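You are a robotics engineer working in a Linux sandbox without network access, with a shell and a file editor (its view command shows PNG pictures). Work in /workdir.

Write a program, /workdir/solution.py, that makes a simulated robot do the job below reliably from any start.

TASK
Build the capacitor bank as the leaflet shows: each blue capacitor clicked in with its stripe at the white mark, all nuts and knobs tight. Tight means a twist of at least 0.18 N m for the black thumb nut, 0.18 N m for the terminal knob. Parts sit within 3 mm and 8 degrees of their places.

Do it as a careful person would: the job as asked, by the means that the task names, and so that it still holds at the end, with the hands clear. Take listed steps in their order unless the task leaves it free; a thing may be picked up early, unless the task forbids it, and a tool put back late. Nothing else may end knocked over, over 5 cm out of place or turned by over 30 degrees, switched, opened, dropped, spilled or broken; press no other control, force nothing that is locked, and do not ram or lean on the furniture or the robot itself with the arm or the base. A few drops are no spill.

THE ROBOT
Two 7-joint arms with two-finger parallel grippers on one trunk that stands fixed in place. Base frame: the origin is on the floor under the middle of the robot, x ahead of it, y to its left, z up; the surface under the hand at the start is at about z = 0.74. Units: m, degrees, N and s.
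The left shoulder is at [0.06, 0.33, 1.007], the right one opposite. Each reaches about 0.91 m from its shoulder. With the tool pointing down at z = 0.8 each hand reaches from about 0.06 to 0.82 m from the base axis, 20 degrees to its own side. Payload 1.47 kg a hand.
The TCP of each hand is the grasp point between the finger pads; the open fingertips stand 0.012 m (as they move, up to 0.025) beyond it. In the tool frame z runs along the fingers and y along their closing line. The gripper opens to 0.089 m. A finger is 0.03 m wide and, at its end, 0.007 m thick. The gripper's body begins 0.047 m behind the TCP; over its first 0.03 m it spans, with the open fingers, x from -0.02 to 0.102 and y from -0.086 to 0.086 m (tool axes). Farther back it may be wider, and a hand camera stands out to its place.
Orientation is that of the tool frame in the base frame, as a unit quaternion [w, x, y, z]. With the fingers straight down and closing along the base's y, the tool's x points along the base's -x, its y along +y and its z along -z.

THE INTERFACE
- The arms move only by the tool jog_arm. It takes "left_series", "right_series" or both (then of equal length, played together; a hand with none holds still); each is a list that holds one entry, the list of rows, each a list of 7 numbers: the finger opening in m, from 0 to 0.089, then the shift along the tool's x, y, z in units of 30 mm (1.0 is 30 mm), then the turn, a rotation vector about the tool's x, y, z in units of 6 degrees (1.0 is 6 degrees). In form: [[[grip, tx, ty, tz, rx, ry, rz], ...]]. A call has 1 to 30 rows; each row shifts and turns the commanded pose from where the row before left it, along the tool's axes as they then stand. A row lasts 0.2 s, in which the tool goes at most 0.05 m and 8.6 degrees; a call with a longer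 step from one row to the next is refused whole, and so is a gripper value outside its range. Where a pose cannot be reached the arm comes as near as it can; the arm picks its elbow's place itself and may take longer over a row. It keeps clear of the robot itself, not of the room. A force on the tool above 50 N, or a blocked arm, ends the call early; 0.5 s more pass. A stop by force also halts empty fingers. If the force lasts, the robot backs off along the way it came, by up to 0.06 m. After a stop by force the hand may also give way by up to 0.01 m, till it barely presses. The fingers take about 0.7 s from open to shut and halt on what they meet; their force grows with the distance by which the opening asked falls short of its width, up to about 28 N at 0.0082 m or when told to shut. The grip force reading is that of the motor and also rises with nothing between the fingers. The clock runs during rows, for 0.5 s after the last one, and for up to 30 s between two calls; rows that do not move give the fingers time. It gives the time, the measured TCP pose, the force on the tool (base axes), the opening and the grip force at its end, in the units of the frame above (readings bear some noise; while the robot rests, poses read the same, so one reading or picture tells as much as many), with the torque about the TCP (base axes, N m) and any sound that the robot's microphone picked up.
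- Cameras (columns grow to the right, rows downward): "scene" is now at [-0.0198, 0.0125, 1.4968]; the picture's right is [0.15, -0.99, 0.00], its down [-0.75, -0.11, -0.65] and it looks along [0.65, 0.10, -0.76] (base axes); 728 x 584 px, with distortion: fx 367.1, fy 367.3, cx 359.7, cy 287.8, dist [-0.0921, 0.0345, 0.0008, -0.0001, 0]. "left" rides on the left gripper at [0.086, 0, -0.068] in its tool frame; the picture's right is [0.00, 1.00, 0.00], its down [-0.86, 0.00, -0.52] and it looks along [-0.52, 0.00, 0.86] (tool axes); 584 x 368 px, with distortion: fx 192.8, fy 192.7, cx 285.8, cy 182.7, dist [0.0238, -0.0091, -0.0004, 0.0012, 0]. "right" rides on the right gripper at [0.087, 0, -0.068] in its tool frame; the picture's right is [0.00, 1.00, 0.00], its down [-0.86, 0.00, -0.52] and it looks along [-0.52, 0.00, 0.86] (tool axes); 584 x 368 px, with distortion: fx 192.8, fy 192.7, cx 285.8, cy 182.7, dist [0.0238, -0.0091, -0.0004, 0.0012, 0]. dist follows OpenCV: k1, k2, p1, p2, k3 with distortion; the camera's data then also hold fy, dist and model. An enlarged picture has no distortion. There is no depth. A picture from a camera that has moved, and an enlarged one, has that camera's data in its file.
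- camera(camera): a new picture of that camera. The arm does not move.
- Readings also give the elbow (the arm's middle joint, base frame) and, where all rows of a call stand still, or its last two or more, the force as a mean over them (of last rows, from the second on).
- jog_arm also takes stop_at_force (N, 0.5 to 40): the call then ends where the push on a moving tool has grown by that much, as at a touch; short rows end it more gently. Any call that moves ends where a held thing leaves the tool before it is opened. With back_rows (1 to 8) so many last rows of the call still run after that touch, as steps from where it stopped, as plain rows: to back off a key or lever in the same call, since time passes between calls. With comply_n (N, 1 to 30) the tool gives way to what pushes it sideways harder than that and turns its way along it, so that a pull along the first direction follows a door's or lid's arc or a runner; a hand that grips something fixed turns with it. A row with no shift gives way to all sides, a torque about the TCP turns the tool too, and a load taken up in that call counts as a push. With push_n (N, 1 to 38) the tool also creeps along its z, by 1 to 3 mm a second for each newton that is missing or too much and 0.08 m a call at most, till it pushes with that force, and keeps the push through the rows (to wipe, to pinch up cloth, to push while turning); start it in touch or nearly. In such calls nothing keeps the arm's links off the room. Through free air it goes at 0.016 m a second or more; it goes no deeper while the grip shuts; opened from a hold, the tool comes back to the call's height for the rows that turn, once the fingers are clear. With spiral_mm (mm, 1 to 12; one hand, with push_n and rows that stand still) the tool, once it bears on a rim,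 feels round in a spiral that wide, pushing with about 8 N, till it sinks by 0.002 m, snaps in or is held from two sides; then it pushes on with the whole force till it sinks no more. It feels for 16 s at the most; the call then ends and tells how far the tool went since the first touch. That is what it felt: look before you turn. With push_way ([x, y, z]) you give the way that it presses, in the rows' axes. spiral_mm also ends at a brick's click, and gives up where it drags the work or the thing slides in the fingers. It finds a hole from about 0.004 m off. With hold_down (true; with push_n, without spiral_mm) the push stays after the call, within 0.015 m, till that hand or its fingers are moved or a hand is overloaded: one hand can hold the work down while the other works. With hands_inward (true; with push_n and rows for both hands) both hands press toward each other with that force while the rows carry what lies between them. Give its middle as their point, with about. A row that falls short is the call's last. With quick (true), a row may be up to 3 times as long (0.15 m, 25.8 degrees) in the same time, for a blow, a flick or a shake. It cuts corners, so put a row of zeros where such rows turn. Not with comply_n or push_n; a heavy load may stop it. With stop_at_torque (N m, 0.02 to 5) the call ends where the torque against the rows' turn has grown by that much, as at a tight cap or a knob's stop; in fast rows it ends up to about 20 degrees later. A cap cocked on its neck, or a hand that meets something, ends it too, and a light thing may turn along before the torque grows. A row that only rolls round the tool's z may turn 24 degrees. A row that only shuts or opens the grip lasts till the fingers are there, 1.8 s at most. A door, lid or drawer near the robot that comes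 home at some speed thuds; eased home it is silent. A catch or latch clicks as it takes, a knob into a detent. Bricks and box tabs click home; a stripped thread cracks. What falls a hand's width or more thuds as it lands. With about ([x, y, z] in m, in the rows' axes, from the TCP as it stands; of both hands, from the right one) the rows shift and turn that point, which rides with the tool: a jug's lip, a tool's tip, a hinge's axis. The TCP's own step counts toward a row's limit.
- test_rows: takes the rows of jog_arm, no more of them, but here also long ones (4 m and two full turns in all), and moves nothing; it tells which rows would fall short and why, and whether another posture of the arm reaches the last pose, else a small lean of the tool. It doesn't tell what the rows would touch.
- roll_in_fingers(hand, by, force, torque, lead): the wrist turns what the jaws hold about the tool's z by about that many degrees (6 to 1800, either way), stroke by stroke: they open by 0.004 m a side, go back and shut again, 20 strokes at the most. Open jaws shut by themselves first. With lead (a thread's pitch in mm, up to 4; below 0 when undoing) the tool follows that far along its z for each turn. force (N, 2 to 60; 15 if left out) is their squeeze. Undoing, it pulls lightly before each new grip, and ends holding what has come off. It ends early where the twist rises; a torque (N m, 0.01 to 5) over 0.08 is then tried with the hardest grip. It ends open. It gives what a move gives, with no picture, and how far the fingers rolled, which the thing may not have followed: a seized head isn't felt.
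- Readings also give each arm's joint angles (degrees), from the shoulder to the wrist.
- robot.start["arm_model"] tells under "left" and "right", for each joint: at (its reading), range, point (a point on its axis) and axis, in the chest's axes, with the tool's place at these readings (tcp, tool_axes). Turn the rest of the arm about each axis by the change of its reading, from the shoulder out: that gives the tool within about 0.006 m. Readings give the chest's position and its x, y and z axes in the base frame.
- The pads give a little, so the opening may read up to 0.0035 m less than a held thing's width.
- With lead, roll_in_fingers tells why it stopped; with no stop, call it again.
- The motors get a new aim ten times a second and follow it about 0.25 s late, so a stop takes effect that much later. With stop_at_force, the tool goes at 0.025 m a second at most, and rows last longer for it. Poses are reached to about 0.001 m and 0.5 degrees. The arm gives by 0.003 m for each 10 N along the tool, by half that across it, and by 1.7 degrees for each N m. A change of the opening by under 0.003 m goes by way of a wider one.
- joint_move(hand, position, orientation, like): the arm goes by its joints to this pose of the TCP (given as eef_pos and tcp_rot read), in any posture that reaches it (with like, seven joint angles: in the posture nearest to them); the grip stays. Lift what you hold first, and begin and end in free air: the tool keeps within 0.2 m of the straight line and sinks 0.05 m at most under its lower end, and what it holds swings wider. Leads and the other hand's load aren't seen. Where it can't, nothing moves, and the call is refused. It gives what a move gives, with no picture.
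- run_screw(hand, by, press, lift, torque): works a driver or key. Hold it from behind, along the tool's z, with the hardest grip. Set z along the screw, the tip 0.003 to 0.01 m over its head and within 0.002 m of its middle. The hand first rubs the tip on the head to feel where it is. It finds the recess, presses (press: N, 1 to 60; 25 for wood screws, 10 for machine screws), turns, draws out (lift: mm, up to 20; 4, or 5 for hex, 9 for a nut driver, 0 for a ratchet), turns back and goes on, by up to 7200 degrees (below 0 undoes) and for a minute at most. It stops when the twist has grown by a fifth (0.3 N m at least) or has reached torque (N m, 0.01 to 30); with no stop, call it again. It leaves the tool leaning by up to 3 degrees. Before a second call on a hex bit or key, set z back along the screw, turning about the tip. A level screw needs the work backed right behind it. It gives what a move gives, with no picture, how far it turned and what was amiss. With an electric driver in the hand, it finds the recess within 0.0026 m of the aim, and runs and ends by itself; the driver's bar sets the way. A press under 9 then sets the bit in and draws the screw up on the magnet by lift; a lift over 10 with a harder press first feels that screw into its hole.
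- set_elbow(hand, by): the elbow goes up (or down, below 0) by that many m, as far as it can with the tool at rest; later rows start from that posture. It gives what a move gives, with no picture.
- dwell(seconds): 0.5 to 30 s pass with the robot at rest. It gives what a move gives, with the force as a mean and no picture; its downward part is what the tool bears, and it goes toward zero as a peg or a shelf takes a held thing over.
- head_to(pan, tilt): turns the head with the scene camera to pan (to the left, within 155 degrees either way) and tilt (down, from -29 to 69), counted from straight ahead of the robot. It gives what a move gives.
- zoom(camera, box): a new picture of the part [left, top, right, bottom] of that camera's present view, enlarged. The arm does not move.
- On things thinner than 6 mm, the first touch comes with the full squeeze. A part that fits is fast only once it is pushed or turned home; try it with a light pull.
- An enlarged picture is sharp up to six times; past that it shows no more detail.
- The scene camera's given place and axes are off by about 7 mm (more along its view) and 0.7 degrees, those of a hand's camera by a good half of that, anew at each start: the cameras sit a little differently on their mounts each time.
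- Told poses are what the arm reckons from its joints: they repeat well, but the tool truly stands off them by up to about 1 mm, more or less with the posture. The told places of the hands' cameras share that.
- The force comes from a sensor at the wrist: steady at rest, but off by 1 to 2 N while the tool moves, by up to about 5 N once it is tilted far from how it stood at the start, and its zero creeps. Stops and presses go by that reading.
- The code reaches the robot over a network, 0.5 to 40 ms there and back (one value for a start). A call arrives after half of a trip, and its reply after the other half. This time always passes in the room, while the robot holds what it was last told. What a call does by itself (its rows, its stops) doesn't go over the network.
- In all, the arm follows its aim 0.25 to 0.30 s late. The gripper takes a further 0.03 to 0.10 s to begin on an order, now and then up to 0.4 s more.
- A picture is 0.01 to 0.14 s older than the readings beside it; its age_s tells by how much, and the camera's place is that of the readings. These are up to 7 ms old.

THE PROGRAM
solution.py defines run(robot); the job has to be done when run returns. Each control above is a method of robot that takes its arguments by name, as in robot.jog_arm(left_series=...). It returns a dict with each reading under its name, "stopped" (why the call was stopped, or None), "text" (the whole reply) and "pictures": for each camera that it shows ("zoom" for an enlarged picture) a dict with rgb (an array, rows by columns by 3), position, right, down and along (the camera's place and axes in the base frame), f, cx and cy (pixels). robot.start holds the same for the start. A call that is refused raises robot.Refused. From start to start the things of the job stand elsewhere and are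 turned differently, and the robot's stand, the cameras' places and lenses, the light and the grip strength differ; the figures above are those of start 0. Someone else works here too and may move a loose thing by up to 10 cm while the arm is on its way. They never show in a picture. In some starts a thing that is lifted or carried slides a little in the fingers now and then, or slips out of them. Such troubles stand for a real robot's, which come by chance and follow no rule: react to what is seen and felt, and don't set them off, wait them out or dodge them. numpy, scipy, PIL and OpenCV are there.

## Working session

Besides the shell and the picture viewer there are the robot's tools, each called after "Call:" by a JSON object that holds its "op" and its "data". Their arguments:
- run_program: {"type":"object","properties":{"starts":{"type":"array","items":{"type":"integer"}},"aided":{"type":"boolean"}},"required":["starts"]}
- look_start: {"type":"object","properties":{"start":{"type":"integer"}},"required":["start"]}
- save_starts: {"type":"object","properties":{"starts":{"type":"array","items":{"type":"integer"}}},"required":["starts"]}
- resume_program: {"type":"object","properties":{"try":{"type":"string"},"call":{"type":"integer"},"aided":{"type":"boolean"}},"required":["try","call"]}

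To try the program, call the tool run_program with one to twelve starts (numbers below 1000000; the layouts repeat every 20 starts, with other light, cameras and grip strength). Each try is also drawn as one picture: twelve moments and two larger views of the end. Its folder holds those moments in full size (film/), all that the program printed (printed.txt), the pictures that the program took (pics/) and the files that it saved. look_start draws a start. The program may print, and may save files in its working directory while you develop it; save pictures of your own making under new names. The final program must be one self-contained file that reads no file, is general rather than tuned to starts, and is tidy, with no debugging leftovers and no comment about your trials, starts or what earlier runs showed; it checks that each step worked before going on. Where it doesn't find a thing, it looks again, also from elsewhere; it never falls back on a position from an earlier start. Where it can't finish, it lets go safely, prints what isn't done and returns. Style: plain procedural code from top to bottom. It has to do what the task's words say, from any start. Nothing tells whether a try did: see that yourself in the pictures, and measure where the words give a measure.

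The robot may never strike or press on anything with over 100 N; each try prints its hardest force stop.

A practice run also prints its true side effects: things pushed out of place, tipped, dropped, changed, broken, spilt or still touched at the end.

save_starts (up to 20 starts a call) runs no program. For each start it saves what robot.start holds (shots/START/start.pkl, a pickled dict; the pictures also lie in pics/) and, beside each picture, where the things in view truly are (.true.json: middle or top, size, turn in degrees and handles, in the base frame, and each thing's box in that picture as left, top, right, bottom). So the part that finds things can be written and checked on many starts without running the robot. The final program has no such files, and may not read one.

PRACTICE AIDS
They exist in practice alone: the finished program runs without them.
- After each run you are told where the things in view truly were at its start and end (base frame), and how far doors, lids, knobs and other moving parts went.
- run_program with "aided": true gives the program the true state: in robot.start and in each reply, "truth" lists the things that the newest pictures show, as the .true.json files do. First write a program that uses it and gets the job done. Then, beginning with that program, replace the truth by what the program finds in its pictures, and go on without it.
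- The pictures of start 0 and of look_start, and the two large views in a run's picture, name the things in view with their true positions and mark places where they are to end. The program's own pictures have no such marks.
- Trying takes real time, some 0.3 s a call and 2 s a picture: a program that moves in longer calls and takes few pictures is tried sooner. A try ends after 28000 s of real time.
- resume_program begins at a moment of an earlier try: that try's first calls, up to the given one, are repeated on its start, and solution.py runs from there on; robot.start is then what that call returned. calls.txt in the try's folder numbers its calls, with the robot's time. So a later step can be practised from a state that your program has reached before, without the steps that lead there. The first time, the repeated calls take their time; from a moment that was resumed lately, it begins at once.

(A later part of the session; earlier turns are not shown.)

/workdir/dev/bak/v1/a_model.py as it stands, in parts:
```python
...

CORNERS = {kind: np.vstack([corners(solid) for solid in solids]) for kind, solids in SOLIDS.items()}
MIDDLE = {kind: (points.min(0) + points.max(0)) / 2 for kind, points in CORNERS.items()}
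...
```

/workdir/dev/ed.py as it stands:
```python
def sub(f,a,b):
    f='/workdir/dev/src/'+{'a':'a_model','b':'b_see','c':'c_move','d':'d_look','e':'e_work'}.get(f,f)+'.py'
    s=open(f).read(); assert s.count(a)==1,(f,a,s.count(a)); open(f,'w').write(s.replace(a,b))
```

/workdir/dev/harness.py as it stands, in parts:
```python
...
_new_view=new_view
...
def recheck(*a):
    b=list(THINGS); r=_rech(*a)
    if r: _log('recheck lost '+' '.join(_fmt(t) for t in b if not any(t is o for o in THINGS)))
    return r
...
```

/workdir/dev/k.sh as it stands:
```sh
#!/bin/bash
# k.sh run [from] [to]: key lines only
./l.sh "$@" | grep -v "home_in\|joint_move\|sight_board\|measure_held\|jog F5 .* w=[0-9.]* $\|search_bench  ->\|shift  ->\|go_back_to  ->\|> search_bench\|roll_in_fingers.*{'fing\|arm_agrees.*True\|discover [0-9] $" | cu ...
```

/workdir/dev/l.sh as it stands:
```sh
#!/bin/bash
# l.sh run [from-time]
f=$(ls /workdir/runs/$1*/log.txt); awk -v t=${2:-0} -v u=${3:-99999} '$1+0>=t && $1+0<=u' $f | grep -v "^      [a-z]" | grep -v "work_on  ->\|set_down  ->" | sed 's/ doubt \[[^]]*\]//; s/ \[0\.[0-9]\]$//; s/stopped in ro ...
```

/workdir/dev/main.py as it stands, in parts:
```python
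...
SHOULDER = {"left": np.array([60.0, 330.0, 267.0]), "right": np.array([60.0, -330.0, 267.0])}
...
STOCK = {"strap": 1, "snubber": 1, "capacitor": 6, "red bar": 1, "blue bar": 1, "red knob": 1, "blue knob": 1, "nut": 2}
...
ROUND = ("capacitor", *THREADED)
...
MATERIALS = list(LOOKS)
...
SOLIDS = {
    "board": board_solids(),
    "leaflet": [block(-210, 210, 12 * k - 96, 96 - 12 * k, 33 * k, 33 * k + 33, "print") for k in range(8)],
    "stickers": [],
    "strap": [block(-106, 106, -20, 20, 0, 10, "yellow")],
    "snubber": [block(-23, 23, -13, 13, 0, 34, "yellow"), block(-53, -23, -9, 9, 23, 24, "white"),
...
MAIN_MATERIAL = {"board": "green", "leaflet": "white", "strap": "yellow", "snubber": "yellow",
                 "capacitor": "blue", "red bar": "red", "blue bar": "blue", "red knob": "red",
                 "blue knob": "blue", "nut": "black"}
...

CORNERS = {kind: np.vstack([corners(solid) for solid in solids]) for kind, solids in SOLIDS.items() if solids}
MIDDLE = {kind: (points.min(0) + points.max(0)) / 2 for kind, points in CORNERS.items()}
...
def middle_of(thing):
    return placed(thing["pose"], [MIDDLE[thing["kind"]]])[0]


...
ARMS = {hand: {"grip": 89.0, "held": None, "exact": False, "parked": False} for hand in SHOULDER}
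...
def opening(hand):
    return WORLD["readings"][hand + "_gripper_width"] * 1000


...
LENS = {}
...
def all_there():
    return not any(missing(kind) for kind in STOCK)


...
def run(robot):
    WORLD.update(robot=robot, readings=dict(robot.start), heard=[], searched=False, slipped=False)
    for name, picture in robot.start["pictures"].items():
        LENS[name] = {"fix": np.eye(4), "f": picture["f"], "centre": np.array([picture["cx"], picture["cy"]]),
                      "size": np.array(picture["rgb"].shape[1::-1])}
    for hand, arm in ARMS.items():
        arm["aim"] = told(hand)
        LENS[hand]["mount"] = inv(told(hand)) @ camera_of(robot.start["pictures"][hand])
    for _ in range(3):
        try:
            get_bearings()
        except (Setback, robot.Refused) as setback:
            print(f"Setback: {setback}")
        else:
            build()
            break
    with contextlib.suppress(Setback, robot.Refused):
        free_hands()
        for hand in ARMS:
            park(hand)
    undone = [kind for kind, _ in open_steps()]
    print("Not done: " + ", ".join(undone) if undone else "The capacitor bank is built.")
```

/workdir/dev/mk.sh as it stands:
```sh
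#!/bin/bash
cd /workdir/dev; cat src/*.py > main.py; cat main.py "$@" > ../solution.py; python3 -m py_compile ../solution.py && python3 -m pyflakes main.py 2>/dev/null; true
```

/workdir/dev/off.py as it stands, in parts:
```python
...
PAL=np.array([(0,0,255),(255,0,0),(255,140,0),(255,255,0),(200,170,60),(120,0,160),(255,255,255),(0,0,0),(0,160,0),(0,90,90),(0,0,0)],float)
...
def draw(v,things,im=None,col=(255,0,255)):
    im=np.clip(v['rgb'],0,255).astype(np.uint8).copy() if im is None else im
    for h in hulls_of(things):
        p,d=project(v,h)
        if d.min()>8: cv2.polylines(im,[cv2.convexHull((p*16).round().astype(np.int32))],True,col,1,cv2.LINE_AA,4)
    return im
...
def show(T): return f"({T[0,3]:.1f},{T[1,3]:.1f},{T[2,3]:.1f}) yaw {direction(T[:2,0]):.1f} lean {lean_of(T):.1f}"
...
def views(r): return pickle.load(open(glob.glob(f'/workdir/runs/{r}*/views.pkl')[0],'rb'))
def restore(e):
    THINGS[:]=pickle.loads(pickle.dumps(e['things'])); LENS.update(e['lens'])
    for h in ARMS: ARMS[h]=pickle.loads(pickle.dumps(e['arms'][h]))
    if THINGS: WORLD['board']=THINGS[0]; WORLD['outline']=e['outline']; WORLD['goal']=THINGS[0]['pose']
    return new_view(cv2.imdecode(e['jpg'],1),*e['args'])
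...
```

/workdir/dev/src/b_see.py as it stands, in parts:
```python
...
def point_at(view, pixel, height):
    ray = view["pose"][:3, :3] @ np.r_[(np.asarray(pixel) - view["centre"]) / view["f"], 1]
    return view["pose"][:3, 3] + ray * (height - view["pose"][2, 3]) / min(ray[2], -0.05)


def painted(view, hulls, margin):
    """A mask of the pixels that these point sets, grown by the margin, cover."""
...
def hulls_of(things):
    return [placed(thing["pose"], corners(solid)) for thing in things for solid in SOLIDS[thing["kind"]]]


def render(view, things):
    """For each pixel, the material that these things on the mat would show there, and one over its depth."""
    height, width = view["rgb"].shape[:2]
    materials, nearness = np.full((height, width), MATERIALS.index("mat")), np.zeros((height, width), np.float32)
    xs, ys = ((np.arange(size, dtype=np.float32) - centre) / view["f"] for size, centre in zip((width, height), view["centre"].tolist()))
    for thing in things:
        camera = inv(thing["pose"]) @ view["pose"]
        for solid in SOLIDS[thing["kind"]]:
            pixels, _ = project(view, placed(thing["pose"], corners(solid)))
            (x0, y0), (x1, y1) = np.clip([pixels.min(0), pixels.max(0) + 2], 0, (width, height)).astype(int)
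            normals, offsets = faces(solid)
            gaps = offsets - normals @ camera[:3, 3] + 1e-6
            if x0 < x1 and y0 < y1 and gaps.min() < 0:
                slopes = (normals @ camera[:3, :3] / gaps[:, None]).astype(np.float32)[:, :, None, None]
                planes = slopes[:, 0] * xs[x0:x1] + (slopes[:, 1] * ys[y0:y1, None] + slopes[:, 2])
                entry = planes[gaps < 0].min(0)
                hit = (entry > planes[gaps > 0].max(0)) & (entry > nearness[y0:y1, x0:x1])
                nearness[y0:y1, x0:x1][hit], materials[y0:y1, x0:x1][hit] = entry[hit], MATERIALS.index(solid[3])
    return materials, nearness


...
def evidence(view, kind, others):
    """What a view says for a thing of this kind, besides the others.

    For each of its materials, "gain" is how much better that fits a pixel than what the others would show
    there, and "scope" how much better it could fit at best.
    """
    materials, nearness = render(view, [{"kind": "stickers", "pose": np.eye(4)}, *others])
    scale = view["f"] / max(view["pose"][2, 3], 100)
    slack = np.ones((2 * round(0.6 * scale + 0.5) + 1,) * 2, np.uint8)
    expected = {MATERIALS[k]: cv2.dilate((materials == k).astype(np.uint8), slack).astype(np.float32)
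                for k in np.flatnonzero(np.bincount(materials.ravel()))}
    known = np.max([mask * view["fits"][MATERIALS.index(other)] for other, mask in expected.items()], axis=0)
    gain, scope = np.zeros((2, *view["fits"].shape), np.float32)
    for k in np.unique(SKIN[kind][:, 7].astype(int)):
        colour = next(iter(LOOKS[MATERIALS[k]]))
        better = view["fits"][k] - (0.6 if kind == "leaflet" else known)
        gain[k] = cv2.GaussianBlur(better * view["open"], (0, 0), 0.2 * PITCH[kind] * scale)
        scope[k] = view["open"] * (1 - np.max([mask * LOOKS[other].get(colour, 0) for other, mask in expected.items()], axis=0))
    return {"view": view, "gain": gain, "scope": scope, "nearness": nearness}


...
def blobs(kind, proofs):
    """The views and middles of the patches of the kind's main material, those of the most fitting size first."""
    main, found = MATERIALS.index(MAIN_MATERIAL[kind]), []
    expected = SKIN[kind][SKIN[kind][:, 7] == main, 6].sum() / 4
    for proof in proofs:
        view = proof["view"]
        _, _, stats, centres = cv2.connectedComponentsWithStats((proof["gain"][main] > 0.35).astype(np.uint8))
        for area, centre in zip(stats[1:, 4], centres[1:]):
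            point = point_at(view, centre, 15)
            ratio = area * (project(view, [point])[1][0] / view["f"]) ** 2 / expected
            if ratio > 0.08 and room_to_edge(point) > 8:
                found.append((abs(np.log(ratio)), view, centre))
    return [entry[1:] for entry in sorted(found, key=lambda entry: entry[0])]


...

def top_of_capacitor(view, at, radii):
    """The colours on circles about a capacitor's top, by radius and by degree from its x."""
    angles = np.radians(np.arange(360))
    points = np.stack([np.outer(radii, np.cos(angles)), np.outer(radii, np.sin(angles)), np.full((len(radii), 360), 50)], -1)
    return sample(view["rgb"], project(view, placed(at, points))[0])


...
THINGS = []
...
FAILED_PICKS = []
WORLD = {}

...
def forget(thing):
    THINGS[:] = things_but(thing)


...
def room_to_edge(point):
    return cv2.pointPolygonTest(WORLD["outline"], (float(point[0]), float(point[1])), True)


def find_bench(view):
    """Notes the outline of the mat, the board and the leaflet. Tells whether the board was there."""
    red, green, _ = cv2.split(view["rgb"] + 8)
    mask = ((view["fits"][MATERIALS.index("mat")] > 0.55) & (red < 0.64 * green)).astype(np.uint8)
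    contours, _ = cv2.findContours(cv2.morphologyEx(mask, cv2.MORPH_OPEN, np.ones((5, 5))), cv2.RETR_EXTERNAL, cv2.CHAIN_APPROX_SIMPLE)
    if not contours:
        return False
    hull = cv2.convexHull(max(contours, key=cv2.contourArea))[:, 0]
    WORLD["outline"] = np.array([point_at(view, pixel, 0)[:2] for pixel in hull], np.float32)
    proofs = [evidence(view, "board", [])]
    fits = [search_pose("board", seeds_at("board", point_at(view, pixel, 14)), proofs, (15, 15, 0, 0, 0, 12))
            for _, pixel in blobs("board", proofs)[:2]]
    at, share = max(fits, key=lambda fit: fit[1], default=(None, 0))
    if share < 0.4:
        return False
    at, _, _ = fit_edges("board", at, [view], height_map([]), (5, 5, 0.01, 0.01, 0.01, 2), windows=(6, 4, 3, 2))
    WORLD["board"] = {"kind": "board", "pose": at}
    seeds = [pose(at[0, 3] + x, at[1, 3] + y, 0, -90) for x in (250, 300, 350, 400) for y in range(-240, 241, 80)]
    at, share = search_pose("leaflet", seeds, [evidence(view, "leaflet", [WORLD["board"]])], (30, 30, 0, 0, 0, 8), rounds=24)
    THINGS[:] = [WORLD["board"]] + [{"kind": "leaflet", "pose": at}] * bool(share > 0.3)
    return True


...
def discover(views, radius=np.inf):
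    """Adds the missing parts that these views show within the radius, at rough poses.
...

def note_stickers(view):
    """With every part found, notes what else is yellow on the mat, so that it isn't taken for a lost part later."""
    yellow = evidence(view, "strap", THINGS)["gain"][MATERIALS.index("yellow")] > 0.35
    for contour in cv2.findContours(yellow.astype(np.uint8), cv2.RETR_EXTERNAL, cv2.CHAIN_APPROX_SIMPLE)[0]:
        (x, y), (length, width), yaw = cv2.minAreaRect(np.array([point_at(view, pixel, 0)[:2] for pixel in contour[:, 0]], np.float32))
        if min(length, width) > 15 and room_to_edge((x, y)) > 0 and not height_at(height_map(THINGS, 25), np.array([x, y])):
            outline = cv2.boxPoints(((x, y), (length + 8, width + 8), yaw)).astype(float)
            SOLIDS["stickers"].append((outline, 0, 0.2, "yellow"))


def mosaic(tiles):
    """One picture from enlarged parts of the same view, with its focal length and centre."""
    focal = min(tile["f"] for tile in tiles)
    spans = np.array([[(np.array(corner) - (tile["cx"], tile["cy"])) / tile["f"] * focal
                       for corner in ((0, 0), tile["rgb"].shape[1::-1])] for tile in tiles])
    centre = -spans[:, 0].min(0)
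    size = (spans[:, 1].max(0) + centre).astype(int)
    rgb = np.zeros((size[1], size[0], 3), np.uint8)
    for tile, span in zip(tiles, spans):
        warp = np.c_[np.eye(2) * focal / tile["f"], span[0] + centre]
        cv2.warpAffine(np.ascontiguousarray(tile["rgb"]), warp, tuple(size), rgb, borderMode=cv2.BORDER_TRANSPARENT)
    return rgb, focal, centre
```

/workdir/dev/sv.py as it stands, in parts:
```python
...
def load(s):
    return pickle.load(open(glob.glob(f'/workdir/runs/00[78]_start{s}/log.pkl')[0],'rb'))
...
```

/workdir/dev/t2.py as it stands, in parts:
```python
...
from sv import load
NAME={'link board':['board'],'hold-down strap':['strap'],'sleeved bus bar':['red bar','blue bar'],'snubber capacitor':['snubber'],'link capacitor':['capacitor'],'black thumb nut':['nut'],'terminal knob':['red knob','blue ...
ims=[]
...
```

View /workdir/pics/a.png

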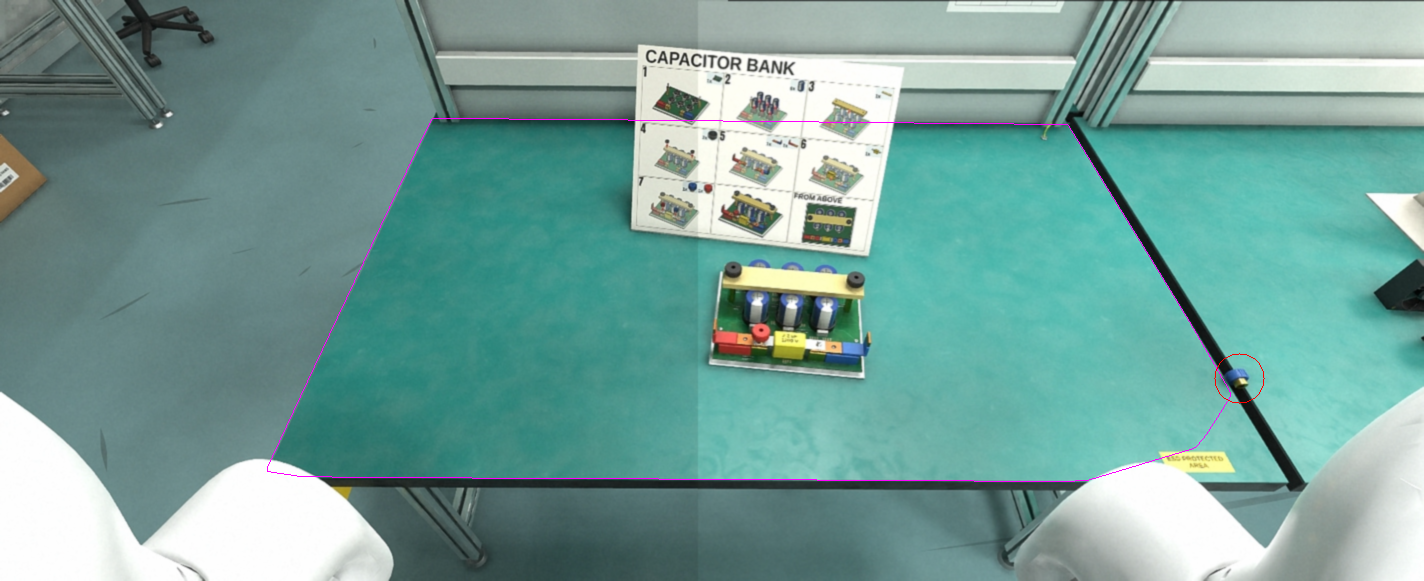

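```bash
cd /workdir/dev; cp -r src bak/v2; cat t2.py; cat > e_.py <<'E'
from ed import sub
sub('a','''    "stickers": [],\n''','')
sub('a',''' for kind, solids in SOLIDS.items() if solids}''',''' for kind, solids in SOLIDS.items()}''')
sub('b','''def render(view, things):
    """For each pixel, the material that these things on the mat would show there, and one over its depth."""
    height, width = view["rgb"].shape[:2]
    materials, nearness = np.full((height, width), MATERIALS.index("mat")), np.zeros((height, width), np.float32)
''','''def bench_to_picture(view):
    (cx, cy), focal = view["centre"], view["f"]
    return np.array([[focal, 0, cx], [0, focal, cy], [0, 0, 1]]) @ inv(view["pose"])[:3, [0, 1, 3]]


def render(view, things):
    """For each pixel, the material that these things on the bench would show there, and one over its depth."""
    (height, width), (backdrop, to_backdrop) = view["rgb"].shape[:2], WORLD["backdrop"]
    materials = cv2.warpPerspective(backdrop, bench_to_picture(view) @ inv(to_backdrop), (width, height),
                                    flags=cv2.INTER_NEAREST, borderValue=MATERIALS.index("mat"))
    nearness = np.zeros((height, width), np.float32)
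''')
sub('b','''render(view, [{"kind": "stickers", "pose": np.eye(4)}, *others])''','''render(view, others)''')
sub('b','''room_to_edge(point) > 8:''','''room_to_edge(point) > (-30 if WORLD["slipped"] and kind in ROUND else 8):''')
sub('b','''WORLD = {}''','''WORLD = {"backdrop": (np.full((1, 1), MATERIALS.index("mat"), np.uint8), np.eye(3)), "heard": [], "searched": False, "slipped": False}''')
sub('b','''    WORLD["outline"] = np.array([point_at(view, pixel, 0)[:2] for pixel in hull], np.float32)
''','''    WORLD["outline"] = cv2.boxPoints(cv2.minAreaRect(np.array([point_at(view, pixel, 0)[:2] for pixel in hull], np.float32)))
''')
s=open('src/b_see.py').read(); a=s.index('def note_stickers'); b=s.index('def mosaic')
s=s[:a]+'''def note_backdrop(view):
    """With every part found, notes the bench's own yellow and black marks, so that none is taken for a lost part later."""
    backdrop, bare = render(view, [])[0], painted(view, hulls_of(THINGS), 25) == 0
    for kind in ("nut", "strap"):
        material = MATERIALS.index(MAIN_MATERIAL[kind])
        marks = bare & (evidence(view, kind, THINGS)["gain"][material] > 0.2)
        backdrop[cv2.morphologyEx(marks.astype(np.uint8), cv2.MORPH_CLOSE, np.ones((7, 7))) > 0] = material
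    WORLD["backdrop"] = backdrop, bench_to_picture(view)


'''+s[b:]
open('src/b_see.py','w').write(s)
sub('d','note_stickers(view)','note_backdrop(view)')
sub('e','''WORLD.update(robot=robot, readings=dict(robot.start), heard=[], searched=False, slipped=False)''','''WORLD.update(robot=robot, readings=dict(robot.start))''')
E
PYTHONPATH=. python3 e_.py
cat > t_.py <<'E'
from off import *
ims=[]
for r,i in (('031_start9',125),('029_start6',126)):
    V=views(r); WORLD['slipped']=False; WORLD['backdrop']=(np.full((1, 1), MATERIALS.index("mat"), np.uint8), np.eye(3))
    v=restore(V[9]); find_bench(v); out=WORLD['outline']; discover([v]); print(all_there(),out.round().tolist()); note_backdrop(v)
    ims.append(np.vstack([PAL[WORLD['backdrop'][0]].astype(np.uint8)])[::2,::2])
    for k,e in enumerate(V):
        if k>=i-1 and e['tag']=='survey': break
    v=restore(V[k]); WORLD['outline']=out; WORLD['slipped']=True; n=len(THINGS); discover([v]); print(k,[(t['kind'],show(t['pose']),middle_of(t).round()) for t in THINGS[n:]])
    ims.append(draw(v,THINGS[n:])[::2,::2])
    # what if a nut is missing
    forget([t for t in THINGS if t['kind']=='nut'][0]) if 0 else None
    STOCK['nut']=3;STOCK['capacitor']=7;STOCK['red knob']=2; n=len(THINGS); discover([v]); print('mirages',[(t['kind'],show(t['pose'])) for t in THINGS[n:]]); STOCK['nut']=2;STOCK['capacitor']=6;STOCK['red knob']=1
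h=min(i.shape[0] for i in ims); w=min(i.shape[1] for i in ims); ims=[i[:h,:w] for i in ims]
cv2.imwrite('/workdir/pics/a.png',np.vstack([np.hstack(ims[:2]),np.hstack(ims[2:])])[...,::-1])
E
python3 t_.py
```

```text
from off import *
from sv import load
NAME={'link board':['board'],'hold-down strap':['strap'],'sleeved bus bar':['red bar','blue bar'],'snubber capacitor':['snubber'],'link capacitor':['capacitor'],'black thumb nut':['nut'],'terminal knob':['red knob','blue knob']}
ims=[]
for s in map(int,sys.argv[1:]):
    L=load(s); tiles=[e['pic'] for e in L if e['tag']=='tile']; t0=time.time()
    rgb,f,c=mosaic(tiles); v=new_view(rgb,cam_of(tiles[0]),f,c); THINGS.clear()
    ok=find_bench(v); discover([v]); recheck(v); recheck(v); discover([v])
    sh={}
    for x in loose(): sh.setdefault(x['kind'],[]).append(round(search_pose(x['kind'],[x['pose']],[evidence(v,x['kind'],things_but(x))],(1,1,0,0,0,1),rounds=3)[1],2))
    print({k:float(min(a)) for k,a in sh.items()})
    T=L[-1]['truth']; b=[t for t in T if t['name']=='link board'][0]; off=np.array(b['centre'][:2])*1e3-WORLD['board']['pose'][:2,3]
    out=[]
    for t in [t for t in T if t['name'] in NAME]:
        c=[(norm(middle_of(x)[:2]+off-np.array(t['centre'][:2])*1e3),x) for x in THINGS if x['kind'] in NAME[t['name']]]
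        d,x=min(c,key=lambda e:e[0],default=(999,None)); dy=wrap(direction(x['pose'][:2,0])-t['yaw']) if x else 0
        k=x['kind'] if x else t['name']
        if k in('strap','snubber'): dy=(dy+90)%180-90
        if k=='nut' or 'knob' in k: dy=0
        if d>17 or abs(dy)>(25 if k=='capacitor' else 6) or lean_of(x['pose'])>5: out.append(f"{k} {d:.0f}mm {dy:.0f}deg lean {lean_of(x['pose']):.0f}")
    print(s,ok,f"{time.time()-t0:.1f}s off {off}",{k:missing(k) for k in STOCK if missing(k)},out)
    im=draw(v,THINGS); cv2.polylines(im,[project(v,np.c_[WORLD['outline'],np.zeros(len(WORLD['outline']))])[0].astype(np.int32)],True,(255,255,0))
    ims.append(im[100:800,100:1350])
mont([i[:330,200:1050] for i in ims],'../pics/a.png',4,0.5)
True [[330.0, -781.0], [1154.0, -781.0], [1155.0, 579.0], [331.0, 579.0]]
124 [('blue knob', '(475.7,-780.9,12.1) yaw 67.8 lean 85.6', array([ 487., -781.,   13.]))]
mirages [('nut', '(1161.6,-433.7,0.0) yaw 3.4 lean 0.0')]
True [[377.0, 721.0], [381.0, -638.0], [1208.0, -635.0], [1204.0, 724.0]]
125 [('red knob', '(592.6,-634.4,0.0) yaw -105.5 lean 0.0', array([ 593., -634.,   11.]))]
mirages [('nut', '(1212.7,-126.6,0.0) yaw 128.8 lean 0.0')]
```

View /workdir/pics/a.png

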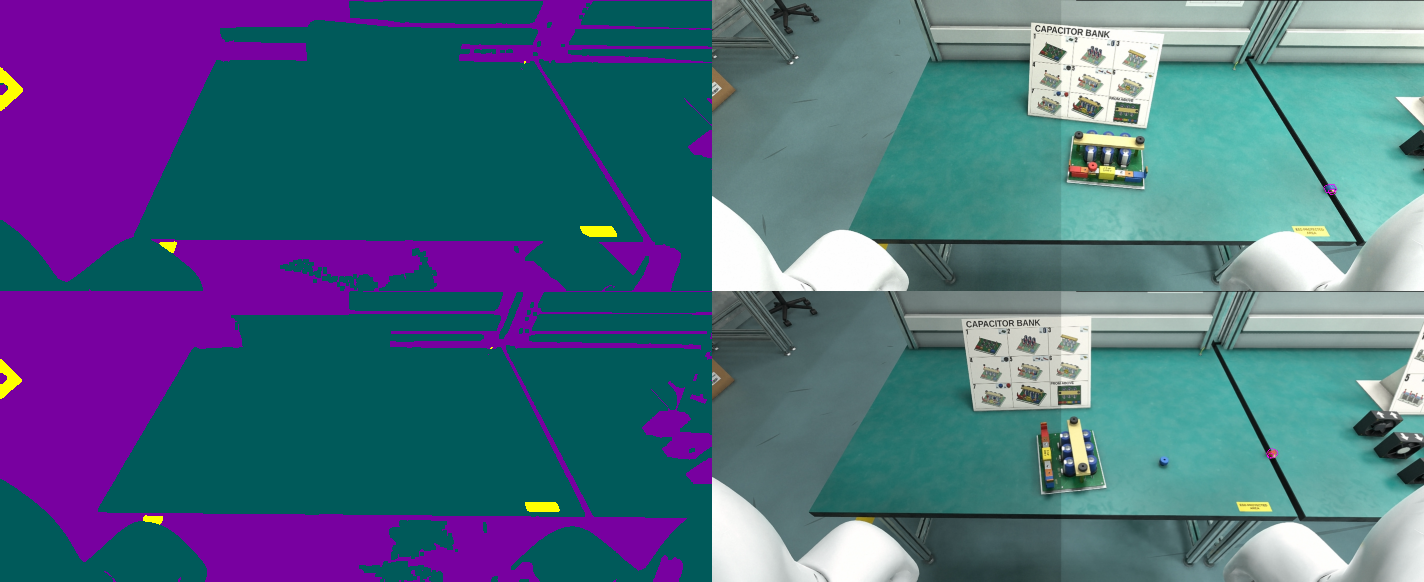

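```bash
cd /workdir/dev; cat > e_.py <<'E'
from ed import sub
sub('b','''            if ratio > 0.08 and room_to_edge(point) > (-30 if WORLD["slipped"] and kind in ROUND else 8):
''','''            near = min(norm(point - shoulder) for shoulder in SHOULDER.values()) < 1000 or kind == "board"
            if ratio > 0.08 and near and room_to_edge(point) > (-30 if WORLD["slipped"] and kind in ROUND else 8):
''')
sub('d','''room_to_edge(point) > 0:''','''room_to_edge(point) > -30:''')
E
PYTHONPATH=. python3 e_.py
cat > resume.py <<'E'


# ================= resume from a saved view =================
def get_bearings():
    V=pickle.load(open(f'/workdir/runs/{_RUN}/views.pkl','rb'))
    def restore(e):
        THINGS[:]=e['things']; LENS.update(e['lens'])
        if THINGS: WORLD['board']=THINGS[0]
        return _new_view(cv2.imdecode(e['jpg'],1),*e['args'])
    v=restore([e for e in V if e['tag']=='get_bearings'][-1]); find_bench(v); discover([v]); recheck(v)
    if all_there(): note_backdrop(v)
    restore(V[_PIC-1]); WORLD['slipped']=True; WORLD['goal']=WORLD['board']['pose']
    for h in ARMS: ARMS[h]['grip']=opening(h)
_run1=run
def run(robot):
    robot.start['pictures']=pickle.load(open('/workdir/shots/0/start.pkl','rb'))['pictures']; _run1(robot)
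E
cat > rs.sh <<'E'
#!/bin/bash
# rs.sh RUN PIC [inject.py]: builds a resuming solution; prints the call number
cd /workdir/dev; r=$(basename /workdir/runs/$1*); echo "_RUN='$r'; _PIC=$2" > /tmp/rs.py; ./mk.sh harness.py $3 resume.py /tmp/rs.py
t=$(python3 -c "import pickle;print(pickle.load(open('/workdir/runs/$r/views.pkl','rb'))[$2-1]['t'])"); echo $r time $t; grep -n "zoom" /workdir/runs/$r/calls.txt | sed -n "$2p"
E
chmod +x rs.sh; head -3 /workdir/runs/031_start9/calls.txt; ls /workdir/shots | head -3; ./rs.sh 031_start9 124; grep -n "zoom" /workdir/runs/031_start9/calls.txt | sed -n "124,130p" | cut -c1-150; python3 t2.py $(seq 0 19) | grep -v "^{"
```

```text
1 1.2 s head_to
2 1.9 s joint_move
3 8.7 s jog_arm
0
1
10
031_start9 time 1209.5
482:482 1185.7 s zoom
482:482 1185.7 s zoom
491:491 1197.9 s zoom
493:493 1201.8 s zoom
496:496 1209.5 s zoom
499:499 1216.9 s zoom
500:500 1217.0 s zoom
504:504 1224.0 s zoom
0 True 6.2s off [ 7.6525 16.5786] {} []
1 True 5.7s off [21.9101  0.3564] {} []
2 True 5.6s off [ 16.2177 -10.4026] {} []
3 True 5.1s off [-19.2017 -11.3346] {} []
4 True 5.5s off [ 2.3426 -4.4362] {} []
5 True 5.5s off [ 13.0685 -10.2152] {} []
6 True 5.3s off [ 9.2688 14.1302] {} []
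7 True 5.5s off [ 0.2172 -0.9678] {} []
8 True 5.5s off [ 5.3424 -9.2849] {} []
9 True 5.5s off [ 9.8989 -3.5405] {} []
10 True 5.5s off [12.7335 -2.3984] {} []
11 True 5.4s off [4.3969 4.7683] {} []
12 True 5.4s off [0.3553 7.8765] {} []
13 True 5.6s off [11.3118  6.1066] {} []
14 True 5.2s off [13.4119  2.9956] {} []
15 True 6.4s off [1.4445 4.16  ] {} []
16 True 6.0s off [0.5077 5.5834] {} []
17 True 5.9s off [13.4808 -2.4697] {} ['nut 5mm 0deg lean 24']
18 True 5.6s off [-13.0231  -5.7636] {} []
19 True 5.9s off [ 3.7212 -2.4525] {} []
```

View /workdir/pics/a.png

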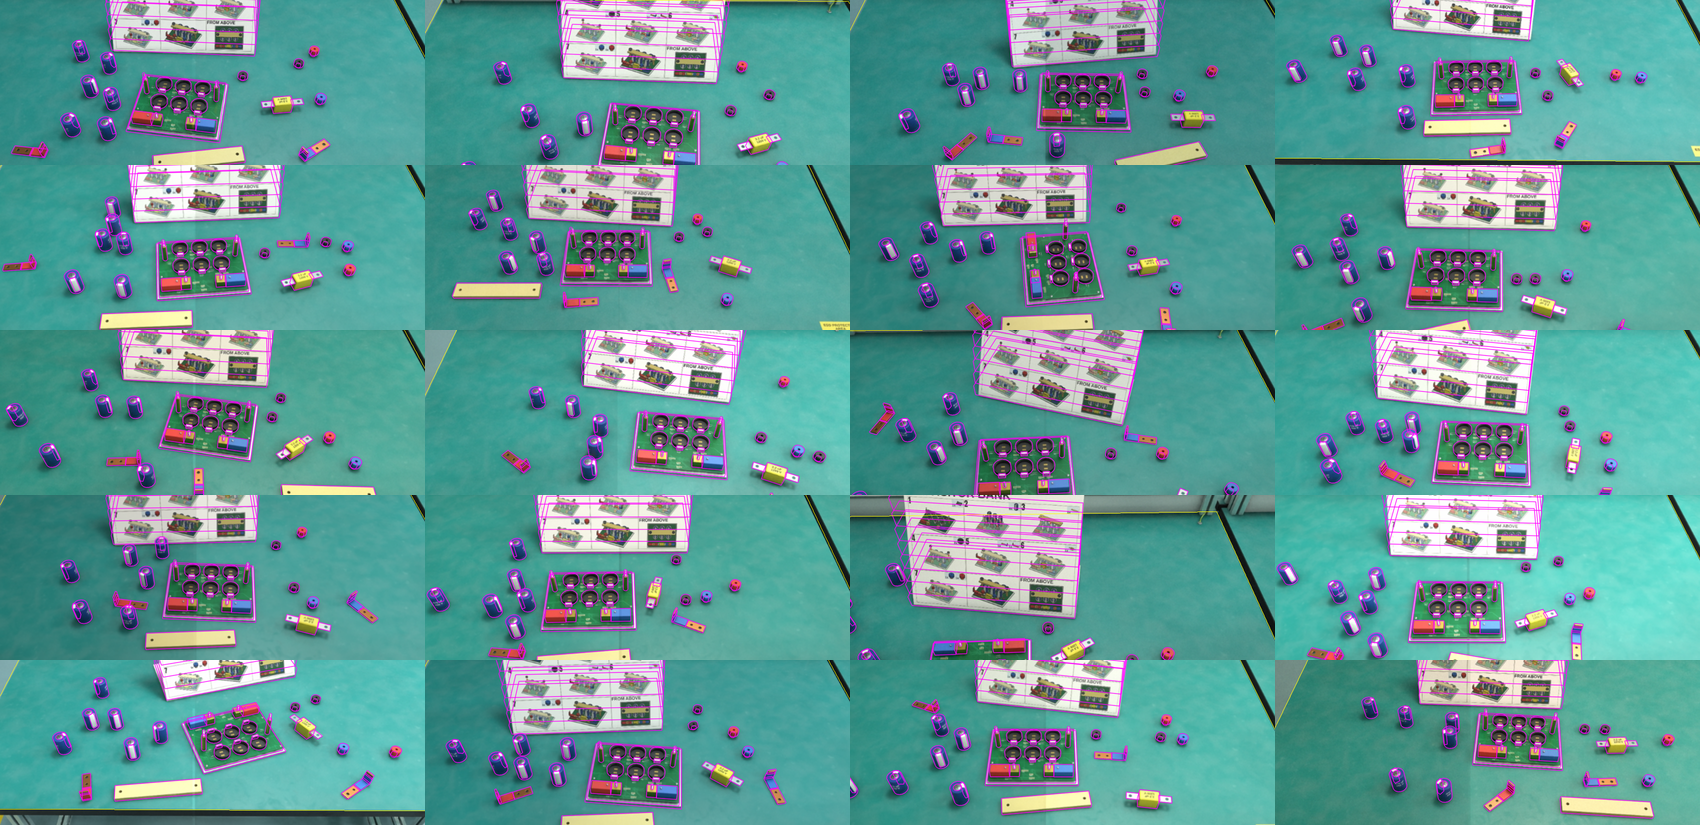

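Call:
{"op": "resume_program", "data": {"try": "031_start9", "call": 496, "aided": true}}

```text
start 9: the program ran to its end; ended at 1454 s after 65 calls; force stops 0; side effects: none; picture: runs/032_start9/film.png
truly, at the start (base frame, m): link board middle [0.597, -0.133, 0.781], turned -96.0 degrees; hold-down strap middle [0.397, 0.016, 0.745], turned 100.0 degrees; sleeved bus bar middle [0.535, 0.279, 0.757], turned -128.0 degrees; sleeved bus bar middle [0.411, -0.287, 0.757], turned -80.0 degrees; snubber capacitor middle [0.493, -0.35, 0.757], turned -112.0 degrees; link capacitor middle [0.635, 0.072, 0.765], turned 173.0 degrees; link capacitor middle [0.704, 0.15, 0.765], turned -113.0 degrees; link capacitor middle [0.737, 0.252, 0.765], turned 34.0 degrees; link capacitor middle [0.563, 0.082, 0.765], turned 20.0 degrees; link capacitor middle [0.5, 0.093, 0.765], turned -1.0 degrees; link capacitor middle [0.378, 0.187, 0.765], turned 92.0 degrees; black thumb nut middle [0.613, -0.347, 0.748], turned 148.0 degrees; terminal knob middle [0.822, -0.457, 0.751], turned 37.0 degrees; black thumb nut middle [0.552, -0.48, 0.748], turned 74.0 degrees; terminal knob middle [0.563, -0.427, 0.751], turned 174.0 degrees
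truly, at the end (base frame, m): link board middle [0.598, -0.133, 0.781], turned -96.0 degrees; hold-down strap middle [0.623, -0.136, 0.809], turned 84.0 degrees; sleeved bus bar middle [0.538, -0.054, 0.791], turned 84.0 degrees; sleeved bus bar middle [0.523, -0.199, 0.791], turned -96.0 degrees; snubber capacitor middle [0.53, -0.126, 0.772], turned -96.0 degrees; link capacitor middle [0.654, -0.139, 0.779], turned -96.0 degrees; link capacitor middle [0.598, -0.081, 0.779], turned -95.0 degrees; link capacitor middle [0.66, -0.088, 0.779], turned -96.0 degrees; link capacitor middle [0.649, -0.191, 0.779], turned -96.0 degrees; link capacitor middle [0.587, -0.185, 0.779], turned -96.0 degrees; link capacitor middle [0.593, -0.133, 0.779], turned -96.0 degrees; black thumb nut middle [0.633, -0.045, 0.822], turned 159.0 degrees; terminal knob middle [0.535, -0.083, 0.791], turned 56.0 degrees; black thumb nut middle [0.614, -0.228, 0.822], turned 88.0 degrees; terminal knob middle [0.525, -0.169, 0.791], turned -175.0 degrees
The capacitor bank is built.
sim 1454.5 pics 13
```

```bash
cd /workdir/dev; ./k.sh 032 | head -30; ./mk.sh harness.py
```

```text
 1209.5 #  0 discover 1 strap(399.4,17,0|99.4,0) TRUTH d=[-223.6, 153, -64.0] dyaw=15.4 tilt=0 snubber(492.8,-350,0|67.2,0) TRUTH d=[-37.2, -224, -15.0] dyaw=163.2 tilt=0 capa
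 1223.0 #  1 discover 1 blue knob(475.3,-779.6,12.3|80.7,85.7) TRUTH d=[-3.5, 8.5, 5.1] dyaw=-175.3 tilt=89
 1223.0 #  1 survey  -> None
 1223.0 #  1 > work_on blue knob (43,-67,39|0,0)
 1241.8 #  5 measure_anyhow right blue knob(479.2,-789.7,12.7|-91.4,89.9) view -> True colour 0.78
 1241.8 #  5 inspect right blue knob(479.2,-789.7,12.7|-91.4,89.9) None -> True  TRUTH d=[0.6, 0, 4.8] dyaw=12.6 tilt=89 share 0.00
 1241.8 #  5 > shift blue knob(479.2,-789.7,12.7|-91.4,89.9) (43,-67,39|0,0)
 1252.6 #  5 take right blue knob(479.2,-789.7,12.7|-91.4,89.9) (-10.9,-16.3,22.4|56.2,110) 26 16 -> None w=25.6
 1252.6 #  5 > set_down right (550,-600,28.5|-20,125)
 1259.5 #  5    jog F3 at (549.9,-600.1,30.6|-20,124.9) F=[-1.9, 0.4, -2.2] w=25.6 touch
 1261.7 #  5    jog_arm {'push_n': 3} at (550.3,-600.1,30.5|-20.1,124.7) F=[-2.6, 0.3, -0.1] w=25.6 
 1263.8 #  5    jog_arm {'push_n': 3} at (550.8,-600.3,30.2|-20.1,124.7) F=[-2.2, 0.7, 0.4] w=25.6 
 1266.0 #  5    jog_arm {'push_n': 3} at (550.9,-600.3,30.2|-20.1,124.7) F=[-2.3, 0.5, 0.4] w=25.6 
 1269.5 #  5 > work_on blue knob (43,-67,39|0,0)
 1277.7 #  7 inspect right blue knob(567.3,-607.7,0|-78.2,0) -17.09 -> True  TRUTH d=[0.3, 0.3, 0.4] dyaw=117.8 tilt=0 share 0.69
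 1282.8 #  7 take right blue knob(567.3,-607.7,0|-78.2,0) (0,0,32.4|60,180) 26 14 -> None w=26.0
 1290.5 #  9    jog F4 at (526,-168.4,77.7|24,179.4) F=[-2.2, 0.5, -1.8] w=26.0 touch
 1292.6 #  9    jog_arm {'push_n': 4} at (526,-168.4,77.6|24,179.4) F=[-4.3, -0.2, 3.2] w=26.0 
 1292.6 #  9 put_in right (43,-67,45|60,0) -> None under 45.0
 1354.2 # 10 measure_seated right blue knob(526.3,-169.4,39|-36.1,0) -> [-1.2, 0.42, 4.12, 0.25, -0.48, -0.0] best 0.79
 1415.0 # 11 measure_seated right blue knob(526.3,-169.4,39|-36.1,0) -> [-0.76, 0.57, 1.54, 0.18, -0.63, 0.0] best 0.81
 1446.8 # 13 measure_seated right blue knob(526.5,-168.6,39|-36,0) -> [-0.55, -0.21, 1.52, 0.39, -0.11, 0.0] best 0.76
 1454.5 # 13 END
```

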